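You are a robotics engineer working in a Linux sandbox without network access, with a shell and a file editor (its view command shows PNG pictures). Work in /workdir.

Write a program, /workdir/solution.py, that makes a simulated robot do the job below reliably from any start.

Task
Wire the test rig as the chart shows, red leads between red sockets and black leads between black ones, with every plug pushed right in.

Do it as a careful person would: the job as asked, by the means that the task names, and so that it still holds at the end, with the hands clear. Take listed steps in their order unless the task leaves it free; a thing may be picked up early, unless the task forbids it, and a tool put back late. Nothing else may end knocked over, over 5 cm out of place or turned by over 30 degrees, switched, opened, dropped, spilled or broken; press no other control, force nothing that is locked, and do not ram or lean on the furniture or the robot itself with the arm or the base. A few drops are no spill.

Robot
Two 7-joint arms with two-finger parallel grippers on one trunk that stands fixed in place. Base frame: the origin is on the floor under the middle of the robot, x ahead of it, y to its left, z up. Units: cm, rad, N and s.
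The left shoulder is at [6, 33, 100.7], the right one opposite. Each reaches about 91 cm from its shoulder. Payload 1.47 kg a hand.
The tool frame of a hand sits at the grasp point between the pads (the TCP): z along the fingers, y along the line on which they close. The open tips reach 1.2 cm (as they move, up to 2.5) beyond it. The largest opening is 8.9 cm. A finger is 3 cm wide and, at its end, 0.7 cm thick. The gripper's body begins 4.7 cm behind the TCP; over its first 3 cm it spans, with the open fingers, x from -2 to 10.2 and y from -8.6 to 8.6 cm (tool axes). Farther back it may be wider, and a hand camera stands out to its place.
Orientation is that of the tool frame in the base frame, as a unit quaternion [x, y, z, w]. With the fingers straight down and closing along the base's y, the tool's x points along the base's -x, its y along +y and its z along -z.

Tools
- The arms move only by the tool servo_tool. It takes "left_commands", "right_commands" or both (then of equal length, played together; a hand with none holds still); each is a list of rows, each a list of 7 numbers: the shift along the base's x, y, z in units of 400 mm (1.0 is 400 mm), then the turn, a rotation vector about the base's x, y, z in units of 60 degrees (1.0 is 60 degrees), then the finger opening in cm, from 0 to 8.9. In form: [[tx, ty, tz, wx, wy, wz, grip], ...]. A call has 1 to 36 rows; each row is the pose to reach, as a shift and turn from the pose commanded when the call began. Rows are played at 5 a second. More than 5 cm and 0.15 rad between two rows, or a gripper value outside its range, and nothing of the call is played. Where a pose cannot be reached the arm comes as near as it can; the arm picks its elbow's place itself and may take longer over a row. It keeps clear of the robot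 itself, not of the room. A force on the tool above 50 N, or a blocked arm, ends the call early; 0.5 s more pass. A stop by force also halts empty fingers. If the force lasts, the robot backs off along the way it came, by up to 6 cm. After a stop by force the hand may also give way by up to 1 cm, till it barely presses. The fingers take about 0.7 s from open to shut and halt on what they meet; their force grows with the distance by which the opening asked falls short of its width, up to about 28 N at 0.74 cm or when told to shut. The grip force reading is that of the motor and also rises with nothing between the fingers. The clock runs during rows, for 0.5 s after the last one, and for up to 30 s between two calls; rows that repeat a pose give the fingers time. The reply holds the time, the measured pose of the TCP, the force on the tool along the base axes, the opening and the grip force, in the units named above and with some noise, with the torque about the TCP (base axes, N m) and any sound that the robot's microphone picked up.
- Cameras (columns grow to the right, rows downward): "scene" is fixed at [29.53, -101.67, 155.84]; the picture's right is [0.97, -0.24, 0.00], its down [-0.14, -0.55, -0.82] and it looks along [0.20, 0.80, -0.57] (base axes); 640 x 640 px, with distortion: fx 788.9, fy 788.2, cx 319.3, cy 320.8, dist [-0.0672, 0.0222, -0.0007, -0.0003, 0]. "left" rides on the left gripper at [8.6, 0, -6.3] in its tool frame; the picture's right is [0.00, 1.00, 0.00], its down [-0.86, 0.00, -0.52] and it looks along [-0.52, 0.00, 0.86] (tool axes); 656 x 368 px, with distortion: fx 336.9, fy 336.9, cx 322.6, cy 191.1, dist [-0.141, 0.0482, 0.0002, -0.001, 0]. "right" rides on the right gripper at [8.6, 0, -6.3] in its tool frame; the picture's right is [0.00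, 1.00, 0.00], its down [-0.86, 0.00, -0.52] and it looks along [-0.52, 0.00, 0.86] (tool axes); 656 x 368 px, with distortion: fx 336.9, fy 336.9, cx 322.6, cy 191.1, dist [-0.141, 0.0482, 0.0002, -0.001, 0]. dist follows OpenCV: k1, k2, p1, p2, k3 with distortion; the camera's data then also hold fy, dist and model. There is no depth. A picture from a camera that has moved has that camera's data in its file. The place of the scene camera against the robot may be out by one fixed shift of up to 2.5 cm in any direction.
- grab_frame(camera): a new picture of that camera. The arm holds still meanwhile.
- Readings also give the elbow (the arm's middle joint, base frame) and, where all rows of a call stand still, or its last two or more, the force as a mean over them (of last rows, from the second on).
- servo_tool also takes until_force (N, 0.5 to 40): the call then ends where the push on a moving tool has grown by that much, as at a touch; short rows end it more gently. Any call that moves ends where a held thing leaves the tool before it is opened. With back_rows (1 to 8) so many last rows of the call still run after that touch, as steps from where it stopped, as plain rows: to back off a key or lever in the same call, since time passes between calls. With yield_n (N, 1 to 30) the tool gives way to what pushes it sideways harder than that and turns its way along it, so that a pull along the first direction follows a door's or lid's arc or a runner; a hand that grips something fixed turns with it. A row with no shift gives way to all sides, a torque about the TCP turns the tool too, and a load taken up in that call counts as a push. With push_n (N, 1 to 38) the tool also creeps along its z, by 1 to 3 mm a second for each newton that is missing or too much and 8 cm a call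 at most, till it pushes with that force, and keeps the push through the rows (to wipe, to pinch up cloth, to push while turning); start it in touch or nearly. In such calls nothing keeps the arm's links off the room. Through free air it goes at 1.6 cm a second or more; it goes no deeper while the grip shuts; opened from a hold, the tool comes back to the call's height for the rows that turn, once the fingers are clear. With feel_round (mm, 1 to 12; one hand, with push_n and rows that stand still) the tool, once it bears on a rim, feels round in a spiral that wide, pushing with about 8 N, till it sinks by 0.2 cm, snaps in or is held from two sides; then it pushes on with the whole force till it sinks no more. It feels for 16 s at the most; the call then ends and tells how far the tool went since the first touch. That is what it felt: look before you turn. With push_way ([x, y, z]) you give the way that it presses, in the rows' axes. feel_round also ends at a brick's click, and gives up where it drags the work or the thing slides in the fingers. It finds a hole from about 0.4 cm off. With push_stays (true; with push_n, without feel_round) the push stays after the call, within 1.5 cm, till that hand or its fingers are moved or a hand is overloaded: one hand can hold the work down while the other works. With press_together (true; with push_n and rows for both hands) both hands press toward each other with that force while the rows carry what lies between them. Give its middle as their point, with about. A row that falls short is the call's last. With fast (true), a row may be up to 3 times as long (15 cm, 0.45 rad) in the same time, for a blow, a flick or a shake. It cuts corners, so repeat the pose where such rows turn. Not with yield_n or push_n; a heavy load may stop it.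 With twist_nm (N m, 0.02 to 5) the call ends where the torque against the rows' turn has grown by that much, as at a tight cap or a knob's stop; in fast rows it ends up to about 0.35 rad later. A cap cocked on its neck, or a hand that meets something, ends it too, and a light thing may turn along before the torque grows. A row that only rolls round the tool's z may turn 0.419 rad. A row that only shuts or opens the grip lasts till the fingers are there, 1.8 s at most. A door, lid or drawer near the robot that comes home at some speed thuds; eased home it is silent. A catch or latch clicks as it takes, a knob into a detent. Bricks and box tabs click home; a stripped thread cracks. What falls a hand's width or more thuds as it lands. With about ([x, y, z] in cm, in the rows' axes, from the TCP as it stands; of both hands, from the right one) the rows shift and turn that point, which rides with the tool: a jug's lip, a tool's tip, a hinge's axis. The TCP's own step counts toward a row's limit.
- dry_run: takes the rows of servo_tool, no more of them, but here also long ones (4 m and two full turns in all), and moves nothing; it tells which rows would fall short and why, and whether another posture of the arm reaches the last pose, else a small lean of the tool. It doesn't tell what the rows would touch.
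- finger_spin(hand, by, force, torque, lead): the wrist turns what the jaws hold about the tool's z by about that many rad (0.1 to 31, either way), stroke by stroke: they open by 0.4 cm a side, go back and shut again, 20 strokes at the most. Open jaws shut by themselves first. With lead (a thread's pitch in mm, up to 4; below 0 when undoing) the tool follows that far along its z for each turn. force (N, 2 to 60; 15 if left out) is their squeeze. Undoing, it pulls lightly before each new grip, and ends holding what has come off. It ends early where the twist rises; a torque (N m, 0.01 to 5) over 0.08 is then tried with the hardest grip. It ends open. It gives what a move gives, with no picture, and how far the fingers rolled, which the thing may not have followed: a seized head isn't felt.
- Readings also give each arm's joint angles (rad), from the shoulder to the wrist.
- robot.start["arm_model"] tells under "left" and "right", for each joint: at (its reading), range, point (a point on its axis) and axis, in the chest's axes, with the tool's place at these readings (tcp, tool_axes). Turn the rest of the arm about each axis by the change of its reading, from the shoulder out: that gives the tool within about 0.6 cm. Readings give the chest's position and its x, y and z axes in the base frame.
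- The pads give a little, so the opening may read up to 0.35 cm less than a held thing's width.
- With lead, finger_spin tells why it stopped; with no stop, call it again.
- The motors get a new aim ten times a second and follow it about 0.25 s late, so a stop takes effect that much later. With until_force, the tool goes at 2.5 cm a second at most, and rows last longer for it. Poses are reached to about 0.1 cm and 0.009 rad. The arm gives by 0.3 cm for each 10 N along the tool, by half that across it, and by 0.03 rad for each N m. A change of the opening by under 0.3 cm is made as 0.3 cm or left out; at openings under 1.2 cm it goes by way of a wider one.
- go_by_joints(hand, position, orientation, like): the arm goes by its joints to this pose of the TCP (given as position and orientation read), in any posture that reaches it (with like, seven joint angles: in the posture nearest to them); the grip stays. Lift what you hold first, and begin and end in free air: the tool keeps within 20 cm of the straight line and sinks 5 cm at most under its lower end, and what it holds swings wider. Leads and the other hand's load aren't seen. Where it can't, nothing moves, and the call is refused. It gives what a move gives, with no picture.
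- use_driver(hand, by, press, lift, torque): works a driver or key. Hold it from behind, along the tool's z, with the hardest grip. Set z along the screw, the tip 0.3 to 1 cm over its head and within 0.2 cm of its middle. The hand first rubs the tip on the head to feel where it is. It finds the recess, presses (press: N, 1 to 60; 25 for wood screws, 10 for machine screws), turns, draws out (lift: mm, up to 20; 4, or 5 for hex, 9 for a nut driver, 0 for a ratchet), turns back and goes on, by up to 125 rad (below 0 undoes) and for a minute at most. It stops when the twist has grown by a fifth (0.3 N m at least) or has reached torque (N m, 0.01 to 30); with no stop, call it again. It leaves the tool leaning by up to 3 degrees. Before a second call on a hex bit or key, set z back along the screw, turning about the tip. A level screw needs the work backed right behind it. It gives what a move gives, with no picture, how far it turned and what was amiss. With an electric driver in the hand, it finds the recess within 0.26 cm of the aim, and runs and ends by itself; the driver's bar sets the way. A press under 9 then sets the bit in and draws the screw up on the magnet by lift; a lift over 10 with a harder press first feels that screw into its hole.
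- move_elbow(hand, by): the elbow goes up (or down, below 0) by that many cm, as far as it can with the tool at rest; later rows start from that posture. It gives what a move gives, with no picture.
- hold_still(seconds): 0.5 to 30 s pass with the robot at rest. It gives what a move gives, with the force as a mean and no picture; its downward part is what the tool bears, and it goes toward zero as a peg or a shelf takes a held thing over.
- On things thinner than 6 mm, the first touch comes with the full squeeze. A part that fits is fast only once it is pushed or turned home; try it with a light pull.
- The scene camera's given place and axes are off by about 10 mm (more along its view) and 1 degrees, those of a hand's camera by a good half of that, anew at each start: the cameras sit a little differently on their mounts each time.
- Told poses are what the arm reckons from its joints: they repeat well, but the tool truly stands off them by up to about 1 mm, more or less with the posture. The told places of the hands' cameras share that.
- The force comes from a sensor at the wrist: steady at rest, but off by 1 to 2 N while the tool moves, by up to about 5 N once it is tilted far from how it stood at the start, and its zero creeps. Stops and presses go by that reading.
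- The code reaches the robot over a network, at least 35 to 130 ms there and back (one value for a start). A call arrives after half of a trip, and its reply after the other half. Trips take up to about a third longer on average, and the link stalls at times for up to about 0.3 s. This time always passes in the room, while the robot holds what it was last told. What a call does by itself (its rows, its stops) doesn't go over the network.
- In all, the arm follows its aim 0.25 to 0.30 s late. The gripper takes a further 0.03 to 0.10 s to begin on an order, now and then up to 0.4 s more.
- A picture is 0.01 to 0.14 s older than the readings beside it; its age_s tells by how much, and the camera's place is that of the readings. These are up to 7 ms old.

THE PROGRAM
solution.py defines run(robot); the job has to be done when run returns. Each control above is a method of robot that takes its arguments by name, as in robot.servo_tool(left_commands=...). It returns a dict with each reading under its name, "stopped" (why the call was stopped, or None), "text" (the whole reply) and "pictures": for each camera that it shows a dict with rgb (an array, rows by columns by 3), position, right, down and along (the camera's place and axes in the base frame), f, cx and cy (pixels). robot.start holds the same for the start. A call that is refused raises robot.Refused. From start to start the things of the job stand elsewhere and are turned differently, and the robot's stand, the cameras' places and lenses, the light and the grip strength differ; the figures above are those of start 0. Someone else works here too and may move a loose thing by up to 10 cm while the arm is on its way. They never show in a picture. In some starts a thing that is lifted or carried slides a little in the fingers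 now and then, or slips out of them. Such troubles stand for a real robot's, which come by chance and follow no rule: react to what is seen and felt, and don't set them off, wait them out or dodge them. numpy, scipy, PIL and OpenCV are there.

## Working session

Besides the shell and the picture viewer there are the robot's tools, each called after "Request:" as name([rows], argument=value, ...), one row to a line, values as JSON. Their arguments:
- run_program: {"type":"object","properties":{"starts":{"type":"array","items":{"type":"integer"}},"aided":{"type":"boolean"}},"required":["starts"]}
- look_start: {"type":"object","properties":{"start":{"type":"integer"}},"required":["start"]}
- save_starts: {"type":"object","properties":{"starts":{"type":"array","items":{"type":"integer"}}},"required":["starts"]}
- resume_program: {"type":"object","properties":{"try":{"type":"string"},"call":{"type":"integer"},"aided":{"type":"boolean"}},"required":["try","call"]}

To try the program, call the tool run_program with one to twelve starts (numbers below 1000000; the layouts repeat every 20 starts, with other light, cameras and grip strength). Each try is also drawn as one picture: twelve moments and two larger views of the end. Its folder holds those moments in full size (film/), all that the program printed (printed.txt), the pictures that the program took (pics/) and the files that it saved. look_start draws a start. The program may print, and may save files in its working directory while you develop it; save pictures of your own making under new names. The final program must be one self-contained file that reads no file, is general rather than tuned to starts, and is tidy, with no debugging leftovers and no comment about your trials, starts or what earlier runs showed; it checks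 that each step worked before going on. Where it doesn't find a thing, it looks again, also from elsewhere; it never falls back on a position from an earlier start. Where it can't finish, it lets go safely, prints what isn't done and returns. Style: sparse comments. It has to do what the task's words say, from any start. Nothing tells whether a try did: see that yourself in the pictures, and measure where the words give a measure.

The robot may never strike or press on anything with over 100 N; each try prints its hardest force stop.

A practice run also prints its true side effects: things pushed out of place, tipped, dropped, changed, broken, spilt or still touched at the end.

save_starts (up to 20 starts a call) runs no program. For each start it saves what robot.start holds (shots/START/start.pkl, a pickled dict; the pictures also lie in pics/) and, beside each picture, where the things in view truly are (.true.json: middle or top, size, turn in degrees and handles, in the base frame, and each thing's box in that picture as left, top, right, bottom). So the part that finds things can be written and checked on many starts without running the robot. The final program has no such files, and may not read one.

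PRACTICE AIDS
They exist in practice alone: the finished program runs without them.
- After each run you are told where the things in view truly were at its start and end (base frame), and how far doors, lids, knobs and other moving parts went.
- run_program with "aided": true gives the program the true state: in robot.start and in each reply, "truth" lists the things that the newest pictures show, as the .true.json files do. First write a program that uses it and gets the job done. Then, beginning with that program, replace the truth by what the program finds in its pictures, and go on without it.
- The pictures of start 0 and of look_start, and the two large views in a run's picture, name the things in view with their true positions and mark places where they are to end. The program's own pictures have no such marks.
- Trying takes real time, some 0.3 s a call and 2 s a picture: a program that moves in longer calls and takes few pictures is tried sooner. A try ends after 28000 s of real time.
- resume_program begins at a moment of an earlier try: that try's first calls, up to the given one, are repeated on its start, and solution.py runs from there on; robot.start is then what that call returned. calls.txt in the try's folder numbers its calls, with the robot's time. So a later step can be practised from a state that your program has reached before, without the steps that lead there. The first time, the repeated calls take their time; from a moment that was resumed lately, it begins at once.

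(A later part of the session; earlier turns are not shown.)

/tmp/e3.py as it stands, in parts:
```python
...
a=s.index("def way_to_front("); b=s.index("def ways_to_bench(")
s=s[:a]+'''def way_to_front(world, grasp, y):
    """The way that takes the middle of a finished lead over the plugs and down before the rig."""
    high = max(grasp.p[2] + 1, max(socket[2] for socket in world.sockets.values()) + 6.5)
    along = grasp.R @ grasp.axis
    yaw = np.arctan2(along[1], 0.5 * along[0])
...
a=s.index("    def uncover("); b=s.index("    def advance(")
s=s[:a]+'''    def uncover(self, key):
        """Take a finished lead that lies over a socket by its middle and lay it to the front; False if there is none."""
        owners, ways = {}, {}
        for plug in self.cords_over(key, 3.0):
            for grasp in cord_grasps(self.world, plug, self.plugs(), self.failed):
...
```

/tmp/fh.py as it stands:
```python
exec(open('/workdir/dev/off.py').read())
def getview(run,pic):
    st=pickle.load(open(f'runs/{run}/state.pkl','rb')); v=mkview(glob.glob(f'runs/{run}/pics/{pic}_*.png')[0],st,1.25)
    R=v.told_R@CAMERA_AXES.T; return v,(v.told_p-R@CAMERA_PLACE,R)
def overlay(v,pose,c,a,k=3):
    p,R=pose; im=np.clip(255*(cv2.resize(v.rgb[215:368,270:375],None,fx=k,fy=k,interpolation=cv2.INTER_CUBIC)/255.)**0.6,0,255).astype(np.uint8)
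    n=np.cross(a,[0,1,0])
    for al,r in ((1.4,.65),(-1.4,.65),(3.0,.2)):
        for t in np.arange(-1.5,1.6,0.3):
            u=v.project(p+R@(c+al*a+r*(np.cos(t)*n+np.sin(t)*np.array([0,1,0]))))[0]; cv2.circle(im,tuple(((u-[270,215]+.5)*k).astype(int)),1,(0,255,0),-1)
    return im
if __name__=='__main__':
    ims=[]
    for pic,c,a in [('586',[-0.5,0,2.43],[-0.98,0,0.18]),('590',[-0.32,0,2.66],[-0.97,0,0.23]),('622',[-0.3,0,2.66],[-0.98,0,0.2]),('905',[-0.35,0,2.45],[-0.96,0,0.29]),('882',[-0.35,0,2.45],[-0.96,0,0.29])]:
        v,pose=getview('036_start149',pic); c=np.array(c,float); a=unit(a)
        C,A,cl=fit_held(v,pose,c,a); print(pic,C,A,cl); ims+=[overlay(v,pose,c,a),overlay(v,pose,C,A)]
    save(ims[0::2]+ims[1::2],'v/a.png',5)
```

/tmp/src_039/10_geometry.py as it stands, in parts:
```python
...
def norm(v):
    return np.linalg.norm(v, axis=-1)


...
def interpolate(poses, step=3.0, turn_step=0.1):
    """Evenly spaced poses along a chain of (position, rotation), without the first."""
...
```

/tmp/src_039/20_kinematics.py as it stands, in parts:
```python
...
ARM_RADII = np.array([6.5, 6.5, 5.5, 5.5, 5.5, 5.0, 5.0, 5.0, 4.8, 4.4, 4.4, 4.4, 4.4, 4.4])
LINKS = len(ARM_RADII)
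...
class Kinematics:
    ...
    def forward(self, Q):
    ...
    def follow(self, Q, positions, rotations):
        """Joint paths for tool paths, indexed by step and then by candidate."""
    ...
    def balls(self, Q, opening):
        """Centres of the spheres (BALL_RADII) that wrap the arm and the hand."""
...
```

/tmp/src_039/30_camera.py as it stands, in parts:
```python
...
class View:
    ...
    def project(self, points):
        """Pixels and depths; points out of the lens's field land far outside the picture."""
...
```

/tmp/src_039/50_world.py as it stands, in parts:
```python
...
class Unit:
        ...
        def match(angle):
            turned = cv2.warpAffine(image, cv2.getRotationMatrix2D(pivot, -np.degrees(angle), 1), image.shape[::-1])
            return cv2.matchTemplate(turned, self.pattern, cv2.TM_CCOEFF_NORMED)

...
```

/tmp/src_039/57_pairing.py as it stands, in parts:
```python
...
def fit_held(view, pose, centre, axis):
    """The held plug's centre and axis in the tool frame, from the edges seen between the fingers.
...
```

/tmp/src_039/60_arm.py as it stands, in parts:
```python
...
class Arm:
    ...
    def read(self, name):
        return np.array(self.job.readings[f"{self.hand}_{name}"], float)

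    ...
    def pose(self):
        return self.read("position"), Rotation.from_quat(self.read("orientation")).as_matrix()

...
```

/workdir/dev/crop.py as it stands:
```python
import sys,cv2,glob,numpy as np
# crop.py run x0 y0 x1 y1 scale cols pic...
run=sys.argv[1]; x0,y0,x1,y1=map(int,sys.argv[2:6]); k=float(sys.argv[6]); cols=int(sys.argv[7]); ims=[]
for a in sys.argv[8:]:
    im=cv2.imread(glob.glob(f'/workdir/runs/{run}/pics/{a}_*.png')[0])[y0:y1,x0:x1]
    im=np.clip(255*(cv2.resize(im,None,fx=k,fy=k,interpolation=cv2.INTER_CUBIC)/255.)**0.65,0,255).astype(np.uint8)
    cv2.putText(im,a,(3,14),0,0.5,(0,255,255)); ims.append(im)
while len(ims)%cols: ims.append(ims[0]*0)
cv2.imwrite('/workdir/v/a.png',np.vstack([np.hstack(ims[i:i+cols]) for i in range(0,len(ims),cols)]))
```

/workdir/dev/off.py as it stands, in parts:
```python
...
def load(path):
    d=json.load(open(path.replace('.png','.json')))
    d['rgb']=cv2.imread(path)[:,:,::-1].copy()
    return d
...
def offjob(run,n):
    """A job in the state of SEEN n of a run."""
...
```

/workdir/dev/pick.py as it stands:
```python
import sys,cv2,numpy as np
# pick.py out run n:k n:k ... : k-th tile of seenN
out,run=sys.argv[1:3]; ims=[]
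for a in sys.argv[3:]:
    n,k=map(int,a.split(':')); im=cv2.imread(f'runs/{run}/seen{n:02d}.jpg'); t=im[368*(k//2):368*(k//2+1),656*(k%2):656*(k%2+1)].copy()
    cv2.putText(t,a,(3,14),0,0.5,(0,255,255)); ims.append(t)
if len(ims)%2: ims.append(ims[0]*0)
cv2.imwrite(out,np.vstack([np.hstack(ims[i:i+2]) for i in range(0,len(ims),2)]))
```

```bash
cd /workdir; export OMP_NUM_THREADS=1 OPENBLAS_NUM_THREADS=1; cat > /tmp/dv.py <<'E'
exec(open('/workdir/dev/off.py').read())
import re
out=[]
for run in sorted(glob.glob('runs/036_start*')+glob.glob('runs/039_start*'))[int(sys.argv[1])::2]:
    job,st=offjob(run,1); last={}
    for l in open(run+'/log.txt'):
        m=re.match(r'\s+#(\d+) (\w+) (left|right) n(\d+).* q\[([^\]]*)\]',l)
        if not m: continue
        h=m.group(3); q=np.array(m.group(5).split(),float); a=job.arms[h]
        if m.group(2)=='servo' and h in last and np.abs(q-last[h]).max()>0.08:
            P,R,pts,_=a.kin.forward(np.array([last[h],q])); poses=interpolate([(P[0],R[0]),(P[1],R[1])],1.5,0.08)
            path,ok=a.kin.follow(last[h][None],[p for p,_ in poses],[r for _,r in poses]); path=np.r_[last[h][None],path[:,0]]
            e=a.kin.forward(path[-1])[2][0,3]; lim=np.minimum(path-a.kin.low,a.kin.high-path).min()
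            wall=(job.world.wall-a.kin.balls(np.array([last[h],path[-1],q]),2)[:,:LINKS,1]-ARM_RADII).min(1)
            out.append((run[5:],int(m.group(1)),h,norm(e-pts[1,3]),lim,bool(ok[0]),np.abs(path[:,5]).min(),wall,path[:,3].max()))
        last[h]=q
pickle.dump(out,open(f'/tmp/dv{sys.argv[1]}.pkl','wb'))
E
python /tmp/dv.py 0 & python /tmp/dv.py 1; wait; cat > /tmp/dv2.py <<'E'
import pickle,numpy as np
np.set_printoptions(precision=1,suppress=True)
o=pickle.load(open('/tmp/dv0.pkl','rb'))+pickle.load(open('/tmp/dv1.pkl','rb')); print(len(o))
for lo,hi in ((-9,0),(0,.05),(.05,.1),(.1,.15),(.15,.25),(.25,9)):
    S=[x for x in o if lo<=x[4]<hi]; d=np.array([x[3] for x in S]); print(lo,hi,len(S),len(S) and np.percentile(d,[50,90,99,100]),(d>3).sum())
for x in sorted(o,key=lambda x:-x[3])[:26]: print(x[0],x[1],x[2],'dev %.1f lim %.2f'%x[3:5],x[5],'q6 %.2f'%x[6],x[7],'q4 %.2f'%x[8])
print('closest'); 
for x in sorted(o,key=lambda x:x[7][2]):
    if x[7][2]<4 and x[0]!='039_start208': print(x[0],x[1],'dev %.1f lim %.2f'%x[3:5],x[7],end=' | ')
E
python /tmp/dv2.py | cut -c1-900
```

```text
6692
-9 0 0 0 0
0 0.05 1 [2.2 2.2 2.2 2.2] 0
0.05 0.1 1 [3.9 3.9 3.9 3.9] 1
0.1 0.15 19 [ 0.   0.7 10.3 11.9] 1
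0.15 0.25 188 [ 0.1  0.5 10.8 13.1] 6
0.25 9 6483 [ 0.1  0.3  0.7 11.3] 4
039_start208 1060 left dev 13.1 lim 0.17 True q6 0.30 [ 7.2  7.3 -1.1] q4 2.80
039_start208 993 left dev 11.9 lim 0.14 True q6 0.32 [ 7.2  7.2 -0.1] q4 2.79
036_start149 501 left dev 11.8 lim 0.17 True q6 0.89 [15.5 15.6 18.5] q4 2.81
036_start156 196 right dev 11.3 lim 0.52 True q6 1.07 [53.2 43.3 43.3] q4 1.98
039_start208 925 left dev 10.6 lim 0.17 True q6 0.26 [7.2 8.5 0.6] q4 2.80
039_start208 789 left dev 10.3 lim 0.16 True q6 0.25 [7.3 8.6 0.6] q4 2.81
039_start208 857 left dev 10.3 lim 0.15 True q6 0.24 [7.4 8.8 0.7] q4 2.82
036_start147 630 left dev 8.4 lim 0.27 True q6 0.86 [15.8 15.9 13.9] q4 2.89
036_start147 38 right dev 4.7 lim 0.21 True q6 0.42 [67.2 67.8 67.8] q4 2.95
039_start209 568 left dev 3.9 lim 0.08 True q6 0.71 [13.2 10.  13.6] q4 2.39
039_start217 656 left dev 3.1 lim 0.59 True q6 0.01 [11.7 13.  14.1] q4 2.57
039_start215 658 left dev 3.1 lim 0.63 True q6 0.01 [11.6 12.2 13.4] q4 2.53
036_start142 587 left dev 2.9 lim 0.14 True q6 0.66 [15.8 10.6 11.4] q4 2.66
036_start143 468 left dev 2.8 lim 0.63 True q6 0.02 [23.4 23.7 24.6] q4 2.42
039_start208 1137 left dev 2.6 lim 0.23 True q6 0.81 [9.9 9.  7.3] q4 2.24
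036_start176 355 right dev 2.5 lim 1.20 True q6 0.87 [32.  51.5 51.5] q4 1.96
039_start210 322 left dev 2.2 lim 0.01 True q6 0.36 [ 9.4 10.4 10.1] q4 2.81
039_start216 1055 left dev 2.1 lim 0.69 True q6 0.00 [19.5 22.5 23.3] q4 2.47
039_start210 318 left dev 2.0 lim 0.26 True q6 0.35 [7.2 9.4 9.3] q4 2.83
036_start147 226 right dev 2.0 lim 0.21 True q6 0.74 [55.6 55.8 56.4] q4 2.35
039_start216 812 right dev 1.9 lim 0.34 True q6 0.74 [82.2 83.5 83.2] q4 2.82
039_start204 702 left dev 1.7 lim 0.87 True q6 0.18 [11.2 17.9 18.6] q4 2.29
036_start142 329 right dev 1.6 lim 1.09 True q6 0.82 [36.8 62.  62. ] q4 2.07
039_start201 561 left dev 1.5 lim 0.61 True q6 0.86 [27.1 23.  23.3] q4 1.96
039_start208 1138 left dev 1.5 lim 0.31 True q6 0.97 [7.3 6.6 6. ] q4 2.12
039_start216 1205 left dev 1.4 lim 0.53 True q6 0.10 [11.7 20.8 21.3] q4 2.63
closest
039_start215 593 dev 0.5 lim 0.54 [2.3 0.5 0.1] | 039_start217 648 dev 0.2 lim 0.57 [1.6 0.5 0.5] | 039_start217 652 dev 0.2 lim 0.58 [0.9 0.9 0.9] | 036_start149 1112 dev 0.2 lim 0.54 [10.2  1.   0.9] | 036_start145 539 dev 0.2 lim 0.44 [6.1 1.2 1. ] | 036_start176 444 dev 0.3 lim 1.03 [0.8 1.4 1.4] | 039_start217 599 dev 0.1 lim 0.26 [7.8 1.5 1.4] | 036_start176 669 dev 0.3 lim 0.59 [2.1 1.6 1.4] | 036_start159 602 dev 0.0 lim 0.56 [1.9 1.4 1.5] | 036_start159 529 dev 0.0 lim 0.53 [2.1 1.5 1.5] | 036_start159 540 dev 0.1 lim 0.26 [3.9 1.6 1.5] | 036_start176 675 dev 0.2 lim 0.51 [1.5 1.7 1.5] | 036_start156 389 dev 0.3 lim 1.04 [2.3 1.6 1.6] | 036_start176 671 dev 0.2 lim 0.51 [1.4 1.5 1.6] | 039_start217 646 dev 0.2 lim 0.43 [1.9 1.6 1.6] | 036_start176 446 dev 0.3 lim 1.03 [1.4 1.7 1.7] | 039_start217 653 dev 0.3 lim 0.46 [0.9 1.6 1.7] | 036_start176 555 dev 0.0 lim 0.43 [1.5 1.7 1.7
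```

```bash
cd /workdir; sed -n '/^SEEN 17 /,/^SEEN 18 /p' runs/039_start208/log.txt | grep " look " | head -3;  sed -n '/^SEEN 16 /,/^SEEN 17 /p' runs/039_start208/log.txt | grep " look " | tail -5; python dev/crop.py 039_start208 222 168 422 368 3 1 641; cp v/a.png v/c.png; python dev/pick.py v/b.png 039_start208 16:1 17:1 17:3 43:1; python -c "
import cv2,numpy as np
a=cv2.imread('v/c.png');b=cv2.imread('v/b.png');a=cv2.resize(a,(b.shape[0],b.shape[0]));cv2.imwrite('v/b.png',np.hstack([a,b]))"
```

```text
  #622 look left 678_left.png
  #624 look left 680_left.png
  #628 look left 684_left.png
  #586 look left 641_left.png
  #595 look left 650_left.png
  #597 look left 652_left.png
  #599 look left 654_left.png
  #601 look left 656_left.png
```

View /workdir/v/b.png

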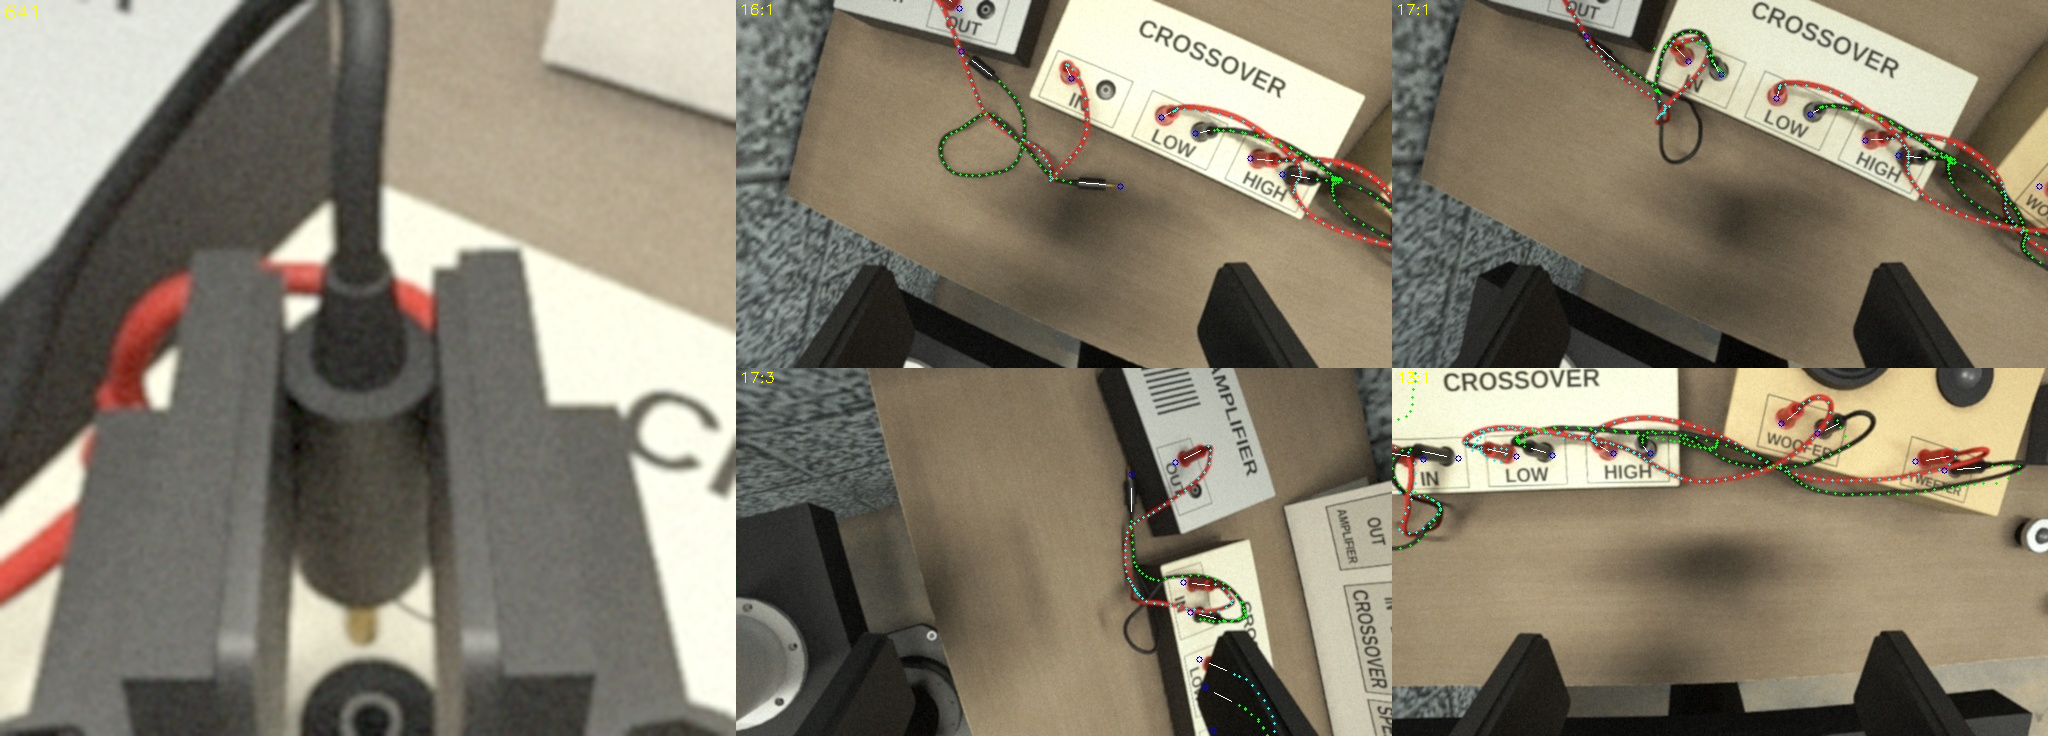

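```bash
cd /workdir; export OMP_NUM_THREADS=1 OPENBLAS_NUM_THREADS=1; python /tmp/st3.py | head -9; cat > /tmp/h.py <<'E'
exec(open('/tmp/fh.py').read().split("if __name__")[0])
rows=pickle.load(open('/tmp/push.pkl','rb')); out=[]
for r in rows:
    if r['run'][:3]!='039': continue
    st=pickle.load(open(f"runs/{r['run']}/state.pkl",'rb')); v,pose=getview(r['run'],r['pic'].split('_')[0])
    key=(r['port'][:-1],{'r':'red','b':'black'}[r['port'][-1]]); s=st['sockets'][key]
    a=np.array([-np.sqrt(1-r['az']**2),0,r['az']]); C,A,_=fit_held(v,pose,np.array([-0.5,0,2.3]),a)
    r['tip']=v.project(pose[0]+pose[1]@(C+3*A))[0][1]; r['row']=v.project(s)[0][1]; r['cy']=v.centre[1]; r['f']=v.focal[1]; out.append(r)
T=np.array([[r['tip'],r['row'],r['plain']] for r in out])
for lo,hi in ((0,325),(325,332),(332,338),(338,344),(344,350),(350,400)):
    S=T[(T[:,0]>=lo)&(T[:,0]<hi)]; print(lo,len(S),'zero',(S[:,2]==0).sum(),'rows',np.percentile(S[:,1],[10,50,90]))
for lo,hi in ((0,10),(10,13),(13,16),(16,20),(20,99)):
    S=T[(T[:,1]-T[:,0]>=lo)&(T[:,1]-T[:,0]<hi)&(T[:,2]>0)]; print('gap',lo,len(S),(S[:,2]>=0.75).sum())
print(np.percentile([r['cy'] for r in out],[0,50,100]),np.percentile([r['f'] for r in out],[0,50,100]))
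E
python /tmp/h.py
```

```text
seen 325 fail 20 slide [0.05 0.17] first [-0.65 -0.45 -0.16]
zero 144 fail 18 slide [0.07 0.3 ] first [-0.65 -0.32  0.11]
dim 35 fail 2 slide [0.12 0.33] first [-0.54 -0.31  0.14]
0 189 9
0.05 164 9
0.1 61 3
0.15 36 2
0.2 28 3
0.3 26 14
0 101 zero 2 rows [334.74 344.55 355.1 ]
325 24 zero 9 rows [347.38 356.35 362.76]
332 28 zero 19 rows [ 97.85 358.51 366.37]
338 14 zero 11 rows [358.56 361.84 371.51]
344 4 zero 3 rows [359.03 363.88 371.98]
350 1 zero 1 rows [370.25 370.25 370.25]
gap 0 0 0
gap 10 2 2
gap 13 1 1
gap 16 11 10
gap 20 111 100
[191.1 191.1 191.1] [336.9 336.9 336.9]
```

```bash
cd /workdir; export OMP_NUM_THREADS=1 OPENBLAS_NUM_THREADS=1; cat > /tmp/w.py <<'E'
exec(open('/workdir/dev/off.py').read())
import re
for run in sorted(glob.glob('runs/036_start*')+glob.glob('runs/039_start*')):
    job,st=offjob(run,1); a=job.left; Q=[];N=[]
    for l in open(run+'/log.txt'):
        m=re.match(r'\s+#(\d+) (\w+) left n(\d+).* q\[([^\]]*)\]',l)
        if m: Q.append(np.array(m.group(4).split(),float)); N.append(int(m.group(1)))
    Q=np.array(Q); true=min((49,54,59),key=lambda w:abs(w-job.world.wall-0.5))
    B=a.kin.balls(Q,2)[:,:LINKS]; gap=true-B[...,1]-ARM_RADII; i=gap.min(1).argmin()
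    if gap.min()<2.5:
        ax=a.kin.forward(Q[i])[3][0]
        print(run[5:],'wall %.1f'%(job.world.wall+0.5),N[i],'ball',gap[i].argmin(),gap[i][[2,3,4,5]].round(1),'min %.1f'%gap.min(),'axis4.y %.2f fore.y %.2f'%(ax[3,1],ax[4,1]*a.kin.sense))
E
python /tmp/w.py; grep -B1 "#501 " runs/036_start149/log.txt | cut -c1-220; grep -B1 "#630 " runs/036_start147/log.txt | cut -c1-220;  grep -B1 "#196 " runs/036_start156/log.txt | cut -c1-220
```

```text
036_start140 wall 48.9 1 ball 2 [ 1.9 11.5  7.2 13.1] min 1.9 axis4.y 0.91 fore.y -0.41
036_start142 wall 49.0 3 ball 2 [ 1.3 11.3  5.7 11.5] min 1.3 axis4.y 0.95 fore.y -0.31
036_start143 wall 54.0 1 ball 2 [ 0.5 10.   4.   9.8] min 0.5 axis4.y 0.91 fore.y -0.39
036_start145 wall 54.2 1 ball 2 [0.1 9.8 3.5 9.3] min 0.1 axis4.y 0.93 fore.y -0.35
036_start146 wall 48.9 1 ball 2 [-0.1  9.7  4.7 10.5] min -0.1 axis4.y 0.93 fore.y -0.37
036_start147 wall 49.2 1 ball 2 [ 0.3 10.   4.9 10.8] min 0.3 axis4.y 0.93 fore.y -0.37
036_start149 wall 49.0 1 ball 2 [ 0.1 10.   4.7 10.6] min 0.1 axis4.y 0.94 fore.y -0.34
036_start153 wall 49.2 1 ball 2 [ 0.  10.2  3.6  9.5] min 0.0 axis4.y 0.97 fore.y -0.25
036_start156 wall 54.1 396 ball 13 [11.1 20.8 10.7 15.1] min 1.8 axis4.y 0.93 fore.y 0.37
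036_start159 wall 49.2 3 ball 2 [-0.3  9.7  3.6  9.5] min -0.3 axis4.y 0.96 fore.y -0.29
036_start176 wall 53.8 442 ball 10 [10.  19.8  9.5 13.9] min 1.5 axis4.y 0.93 fore.y 0.36
039_start204 wall 49.0 1 ball 2 [ 2.  11.6  7.3 13.2] min 2.0 axis4.y 0.92 fore.y -0.40
039_start208 wall 59.2 1060 ball 2 [-0.8  7.9 -0.7  4.5] min -0.8 axis4.y 0.83 fore.y -0.28
039_start209 wall 49.1 1 ball 2 [ 0.1  9.9  4.6 10.5] min 0.1 axis4.y 0.94 fore.y -0.35
039_start210 wall 49.1 1 ball 2 [-0.1 10.1  3.9  9.8] min -0.1 axis4.y 0.97 fore.y -0.26
039_start213 wall 49.1 1 ball 2 [ 0.8 11.   4.7 10.5] min 0.8 axis4.y 0.98 fore.y -0.21
039_start215 wall 49.4 593 ball 2 [ 0.2  9.5  6.8 12.5] min 0.2 axis4.y 0.89 fore.y -0.38
039_start216 wall 54.1 1 ball 2 [ 2.3 12.   6.5 12.4] min 2.3 axis4.y 0.92 fore.y -0.38
039_start217 wall 49.1 1 ball 2 [-0.  10.   4.4 10.2] min -0.0 axis4.y 0.95 fore.y -0.31
039_start218 wall 58.9 1 ball 2 [0.8 9.9 2.5 8.1] min 0.8 axis4.y 0.86 fore.y -0.36
  #500 servo left n9 {'until_force': 6} t1255.5 real2549 p[30.93, 19.07, 78.87] F[-0.5, 0.3, 0.4] w2.8 q[-0.68 -0.78  1.38  2.81  1.09  0.89  2.88]   
  #501 servo left n1 {'until_force': 6} t1256.9 real2554 p[30.86, 19.13, 78.47] F[-0.8, 0.0, 0.5] w2.8 q[-0.78 -1.16  1.46  2.78  1.32  1.24  2.75]   
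  #629 servo left n4 {'until_force': 6} t1411.3 real2362 p[31.72, 28.65, 89.27] F[0.5, 0.9, -0.1] w2.81 q[-0.77 -1.04  0.89  2.79  0.77  1.28  2.12]   
  #630 servo left n8 {'until_force': 6} t1416.7 real2369 p[31.74, 28.55, 78.48] F[0.6, 0.3, -0.1] w2.81 q[-0.7  -0.52  1.08  2.93  0.81  0.64  2.23]   
  #195 look right 225_right.png
  #196 servo right n8  t400.9 real812 p[42.19, -4.88, 101.82] F[-0.2, -0.5, 0.5] w8.87 q[-0.8  -0.29  1.59  1.94 -0.29  1.3   2.24]   
```

```bash
cd /workdir; wc src/*.py; cat src/60_arm.py
```

```text
    93    423   3031 src/10_geometry.py
   100    751   5163 src/20_kinematics.py
    85    490   3923 src/30_camera.py
    99    631   5196 src/40_sockets.py
   180   1032   8566 src/50_world.py
   259   1968  14599 src/55_leads.py
   230   1549  11922 src/57_pairing.py
   251   1356  12012 src/60_arm.py
   409   3009  21180 src/70_plan.py
   567   3240  29534 src/80_job.py
  2273  14449 115126 total
# ---------------------------------------------------------------- moving

class Trouble(Exception):
    """A step that did not work; the job takes another look and tries again."""


class Missing(Trouble):
    """Something was not found; the next look is taken from elsewhere."""


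class Arm:
    def __init__(self, job, hand):
        self.job, self.hand, self.world = job, hand, job.world
        start = job.robot.start
        self.kin = Kinematics(start["arm_model"][hand], np.array(start["chest position"], float))
        self.mount = np.zeros(6)
        self.grip = float(np.clip(self.read("gripper_width"), 0, WIDE))
        self.other, self.parked, self.mishaps, self.bad_postures = None, self.q, 0, []
        self.force_at_grasp = self.force_at_stop = np.zeros(3)

    def read(self, name):
        return np.array(self.job.readings[f"{self.hand}_{name}"], float)

    @property
    def q(self):
        return self.read("joint angles")

    @property
    def pose(self):
        return self.read("position"), Rotation.from_quat(self.read("orientation")).as_matrix()

    @property
    def force(self):
        return self.read("contact_force")

    @property
    def width(self):
        return float(self.read("gripper_width"))

    def look(self):
        picture = self.job.call("grab_frame", camera=self.hand)["pictures"][self.hand]
        return View(picture, self.mount, self.hand, self.width)

    def clearance(self, Q, planning=False):
        """For each posture, the room left round the links, round the hand, and to standing cords.

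        In planning, the other arm is taken to be parked and the fingers to be nearly shut.
        """
        balls = self.kin.balls(Q.reshape(-1, 7), RELEASE if planning else self.grip)
        over_bench = self.world.bench_distance(balls) + np.where(np.arange(len(BALL_RADII)) < LINKS, -1.5, 0.4)
        room = np.min([self.world.upright_distance(balls), self.world.rig_distance(balls), over_bench], 0)
        for arm, girth in ((self, 6.5), (self.other, 12.5 if self.hand == "right" else 7.5)):
            post = segment_distance(balls[:, 8:], arm.kin.shoulder - 30 * UP, arm.kin.shoulder + 3 * UP)
            room[:, 8:] = np.minimum(room[:, 8:], post - girth)
        theirs = cKDTree(self.other.kin.balls(self.other.parked if planning else self.other.q, WIDE)[0, :LINKS + 5])
        room = np.minimum(room, theirs.query(balls, distance_upper_bound=30)[0] - 7.5) - BALL_RADII
        bulky = slice(9, LINKS + len(BODY_BALLS) + 4)
        cords = self.world.cord_distance(balls[:, bulky]) - BALL_RADII[bulky]
        return [part.min(1).reshape(Q.shape[:-1]) for part in (room[:, :LINKS], room[:, LINKS:], cords)]

    def comfort(self, Q):
        """A cost that grows near joint limits and obstacles."""
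        return 6 * np.maximum(0.55 - self.kin.margin(Q), 0) + 0.35 * np.maximum(5 - self.clearance(Q)[0], 0)

    def postures(self, p, R, planning=False):
        """Clear postures that reach the pose."""
        Q, ok = self.kin.solve(np.r_[self.q[None], self.kin.seeds(p)], p, R)
        for bad in self.bad_postures:
            ok &= np.abs(Q - bad).max(1) > 0.4
        Q = Q[ok & (self.kin.margin(Q) > 0.15)]
        if not len(Q):
            return Q
        links, hand, _ = self.clearance(Q, planning)
        elbow = self.kin.forward(Q)[2][:, 3]
        Q = Q[(links > 1.2) & (hand > 0.3) & (elbow[:, 2] > self.kin.shoulder[2] + 3)]
        return Q[[i for i in range(len(Q)) if not (np.abs(Q[:i] - Q[i]).max(1) < 0.25).any()]]

    def rows(self, poses):
        p0, R0 = self.pose
        rows, last = [], np.zeros(3)
        for p, R in poses:
            w = turn_between(R0, R)
            last = min((w, w - 2 * np.pi * unit(w)), key=lambda option: norm(option - last))
            rows.append([*map(float, np.r_[(p - p0) / 40, last / (np.pi / 3)]), self.grip])
        return {f"{self.hand}_commands": rows}

    def can_follow(self, waypoints):
        """Ask the controller whether it would reach all of a path."""
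        for size in np.arange(1, 6, 0.5):
            poses = interpolate([self.pose] + waypoints, 5 * size, 0.2 * size)
            if len(poses) <= 36:
                break
        try:
            return "fall short" not in self.job.robot.dry_run(**self.rows(poses))["text"]
        except self.job.robot.Refused:
            return True

    def foresee(self, poses):
        """The postures from the present one on that a tool path leads through, and whether it can be followed."""
        path, ok = self.kin.follow(self.q[None], [p for p, _ in poses], [R for _, R in poses])
        return np.r_[self.q[None], path[:, 0]], ok[0]

    def play(self, poses, grip=None, **options):
        """Go through the poses; the reason is returned if the move was stopped."""
        if grip is not None:
            self.grip = float(grip)
        for first in range(0, len(poses), 36):
            some = poses[first:first + 36]
            links = self.clearance(self.foresee(some)[0])[0]
            if links.min() < min(0.2, links[0] - 0.1):
                dev("guard", links)
                return "there is no room for the arm"
            try:
                reply = self.job.call("servo_tool", **self.rows(some), **options)
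            except self.job.robot.Refused as refusal:
                return str(refusal)
            if reply["stopped"]:
                return reply["stopped"]
            if norm(some[-1][0] - self.pose[0]) > 1.5:
                return "the arm fell short"
        return None

    def move(self, p, R=None, grip=None, step=3.0, **options):
        goal = (np.array(p, float), self.pose[1] if R is None else R)
        return self.play(interpolate([self.pose, goal], step), grip, **options)

    def feel_through(self, waypoints, force=5.0):
        """Go through waypoints; at a touch, stop and ease back. Legs are short, since tilt shifts the force's zero."""
        for p, R in interpolate([self.pose] + list(waypoints), 40.0, 0.7):
            before = self.pose
            stopped = self.move(p, R, step=1.5, until_force=force)
            if stopped:
                self.force_at_stop = self.force
                self.play(interpolate([self.pose, before], 0.5, 0.04)[:4], until_force=force)
                return stopped
        return None

    def get_clear(self):
        """Raise the hand from among the plugs and cords, trying other ways out where it meets something."""
        for attempt in range(8):
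            p, R = self.pose
            rise = self.world.bench + 17 - self.kin.balls(self.q, self.grip)[0, LINKS:, 2].min()
            if rise < 1.5:
                return
            asides = [0 * UP, -3 * R[:, 2], -4 * AHEAD, 3 * R[:, 1], -3 * R[:, 1], -8 * AHEAD, 2 * R[:, 2]]
            routes = [[(p + aside, R), (p + aside + rise * UP, R)] for aside in asides]
            safe = [route for route in routes if self.end_of(interpolate([self.pose] + route)) is not None] or routes
            self.feel_through(safe[attempt % len(safe)])

    def set_grip(self, grip):
        if grip != self.grip:
            self.play([self.pose], grip)

    def end_of(self, poses, hand_room=0.3):
        """The posture in which the tool path would end; None if it can't be followed safely."""
        path, ok = self.foresee(poses)
        links, hand, cords = self.clearance(path)
        margin = self.kin.margin(path)
        if (ok and margin.min() > min(0.12, margin[0] - 0.02) and links.min() > min(1.0, links[0] - 0.2)
                and hand.min() > min(hand_room, hand[0] - 0.2) and cords.min() > min(0.5, cords[[0, -1]].min() - 1)):
            return path[-1]
        return None

    def joint_route(self, goal):
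        """Joint waypoints to a posture that keep the hand well over the bench; None if none is found."""
        def rooms(Q):
            height = self.kin.balls(Q, self.grip)[:, LINKS:, 2] - self.world.bench
            return np.array([part.min() for part in self.clearance(Q)] + [height.min()])

        def clear(a, b):
            return (rooms(np.linspace(a, b, int(np.abs(b - a).max() / 0.08) + 2)) > need).all()

        ends = np.array([self.q, goal])
        need = np.minimum([1.5, 3.0, 1.5, 20.0], rooms(ends) - [0.3, 0.3, 0.5, 1.0])
        if clear(*ends):
            return ends
        random = np.random.default_rng(0)
        for spread in np.linspace(0.1, 0.8, 250):
            via = np.clip(ends.mean(0) + spread * random.normal(size=7), self.kin.low + 0.3, self.kin.high - 0.3)
            if (rooms(via[None]) > need).all() and clear(ends[0], via) and clear(via, ends[1]):
                return np.array([ends[0], via, ends[1]])
        return None

    def hop(self, q):
        p, R = (x[0] for x in self.kin.forward(q)[:2])
        try:
            return not self.job.call("go_by_joints", hand=self.hand, position=p.tolist(), like=q.tolist(),
                                     orientation=Rotation.from_matrix(R).as_quat().tolist())["stopped"]
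        except self.job.robot.Refused:
            return False

    def take_posture(self, goal):
        """Go to a posture in short hops, and plan anew where the controller takes another one on the way."""
        for _ in range(3):
            route = self.joint_route(goal)
            if route is None:
                break
            hops = []
            for a, b in zip(route[:-1], route[1:]):
                count = int(np.max(np.abs(b - a) / [0.55, 0.45, 0.55, 0.45, 0.9, 0.7, 1.8])) + 1
                hops += list(np.linspace(a, b, count + 1)[1:])
            for q in hops:
                before = self.q
                if not self.hop(q) or np.abs(self.q - q)[:4].max() > 0.7:
                    self.hop(before)
                    return False
                if q is hops[-1]:
                    return True
                if np.abs(self.q - q).max() > 0.3:
                    break
        return False

    def go(self, poses):
        """Bring the empty hand to the handiest of some poses in free air; False if it reaches none."""
        lines = []
        for rank, (p, R) in enumerate(poses):
            angle = norm(turn_between(self.pose[1], R))
            if angle < 2.0:
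                line = interpolate([self.pose, (p, R)], 4.0, 0.13)
                end = self.end_of(line, 2.5)
                if end is not None:
                    lines.append((self.comfort(end[None])[0] + 0.4 * angle + 0.12 * rank, line))
        lines.sort(key=lambda option: option[0])
        if lines and lines[0][0] < 1.8:
            return self.play(lines[0][1]) is None
        found = [(rank, q) for rank, (p, R) in enumerate(poses) for q in self.postures(p, R)]
        if found:
            ranks, Q = map(np.array, zip(*found))
            cost = (self.comfort(Q) + 0.4 * norm(Q - self.q) + 0.12 * ranks
                    + 0.5 * np.abs(Q[:, 4]) + 0.3 * np.abs(Q[:, 2]))
            start = self.q
            if any(self.take_posture(q) for q in Q[np.argsort(cost)[:3]]):
                return True
            if np.abs(self.q - start).max() > 0.02:
                return False
        return bool(lines) and self.play(lines[0][1]) is None

    def look_from(self, eye, target, yaws=(0, 0.4, -0.4, 0.8, -0.8, 1.3, -1.3)):
        """A picture of `target` from `eye`, its top toward one of the yaws; None if out of reach."""
        eye = np.array(eye, float)
        along = unit(np.asarray(target, float) - eye)
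        rotations = [frame(along, np.cross(along, heading(yaw))) @ CAMERA_AXES.T for yaw in yaws]
        return self.look() if self.go([(eye - R @ CAMERA_PLACE, R) for R in rotations]) else None

    def park(self):
        """Hold the hand high over the shoulder, out of the other arm's way."""
        p = self.kin.shoulder + [38, -1 if self.hand == "left" else -8, 36]
        forward = unit([1, 0, -0.6])
        poses = [(p, turn(roll * forward) @ frame(forward, UP)) for roll in (0, 0.8, -0.8)]
        if norm(self.pose[0] - p) > 2 and self.go(poses):
            self.parked = self.q
```

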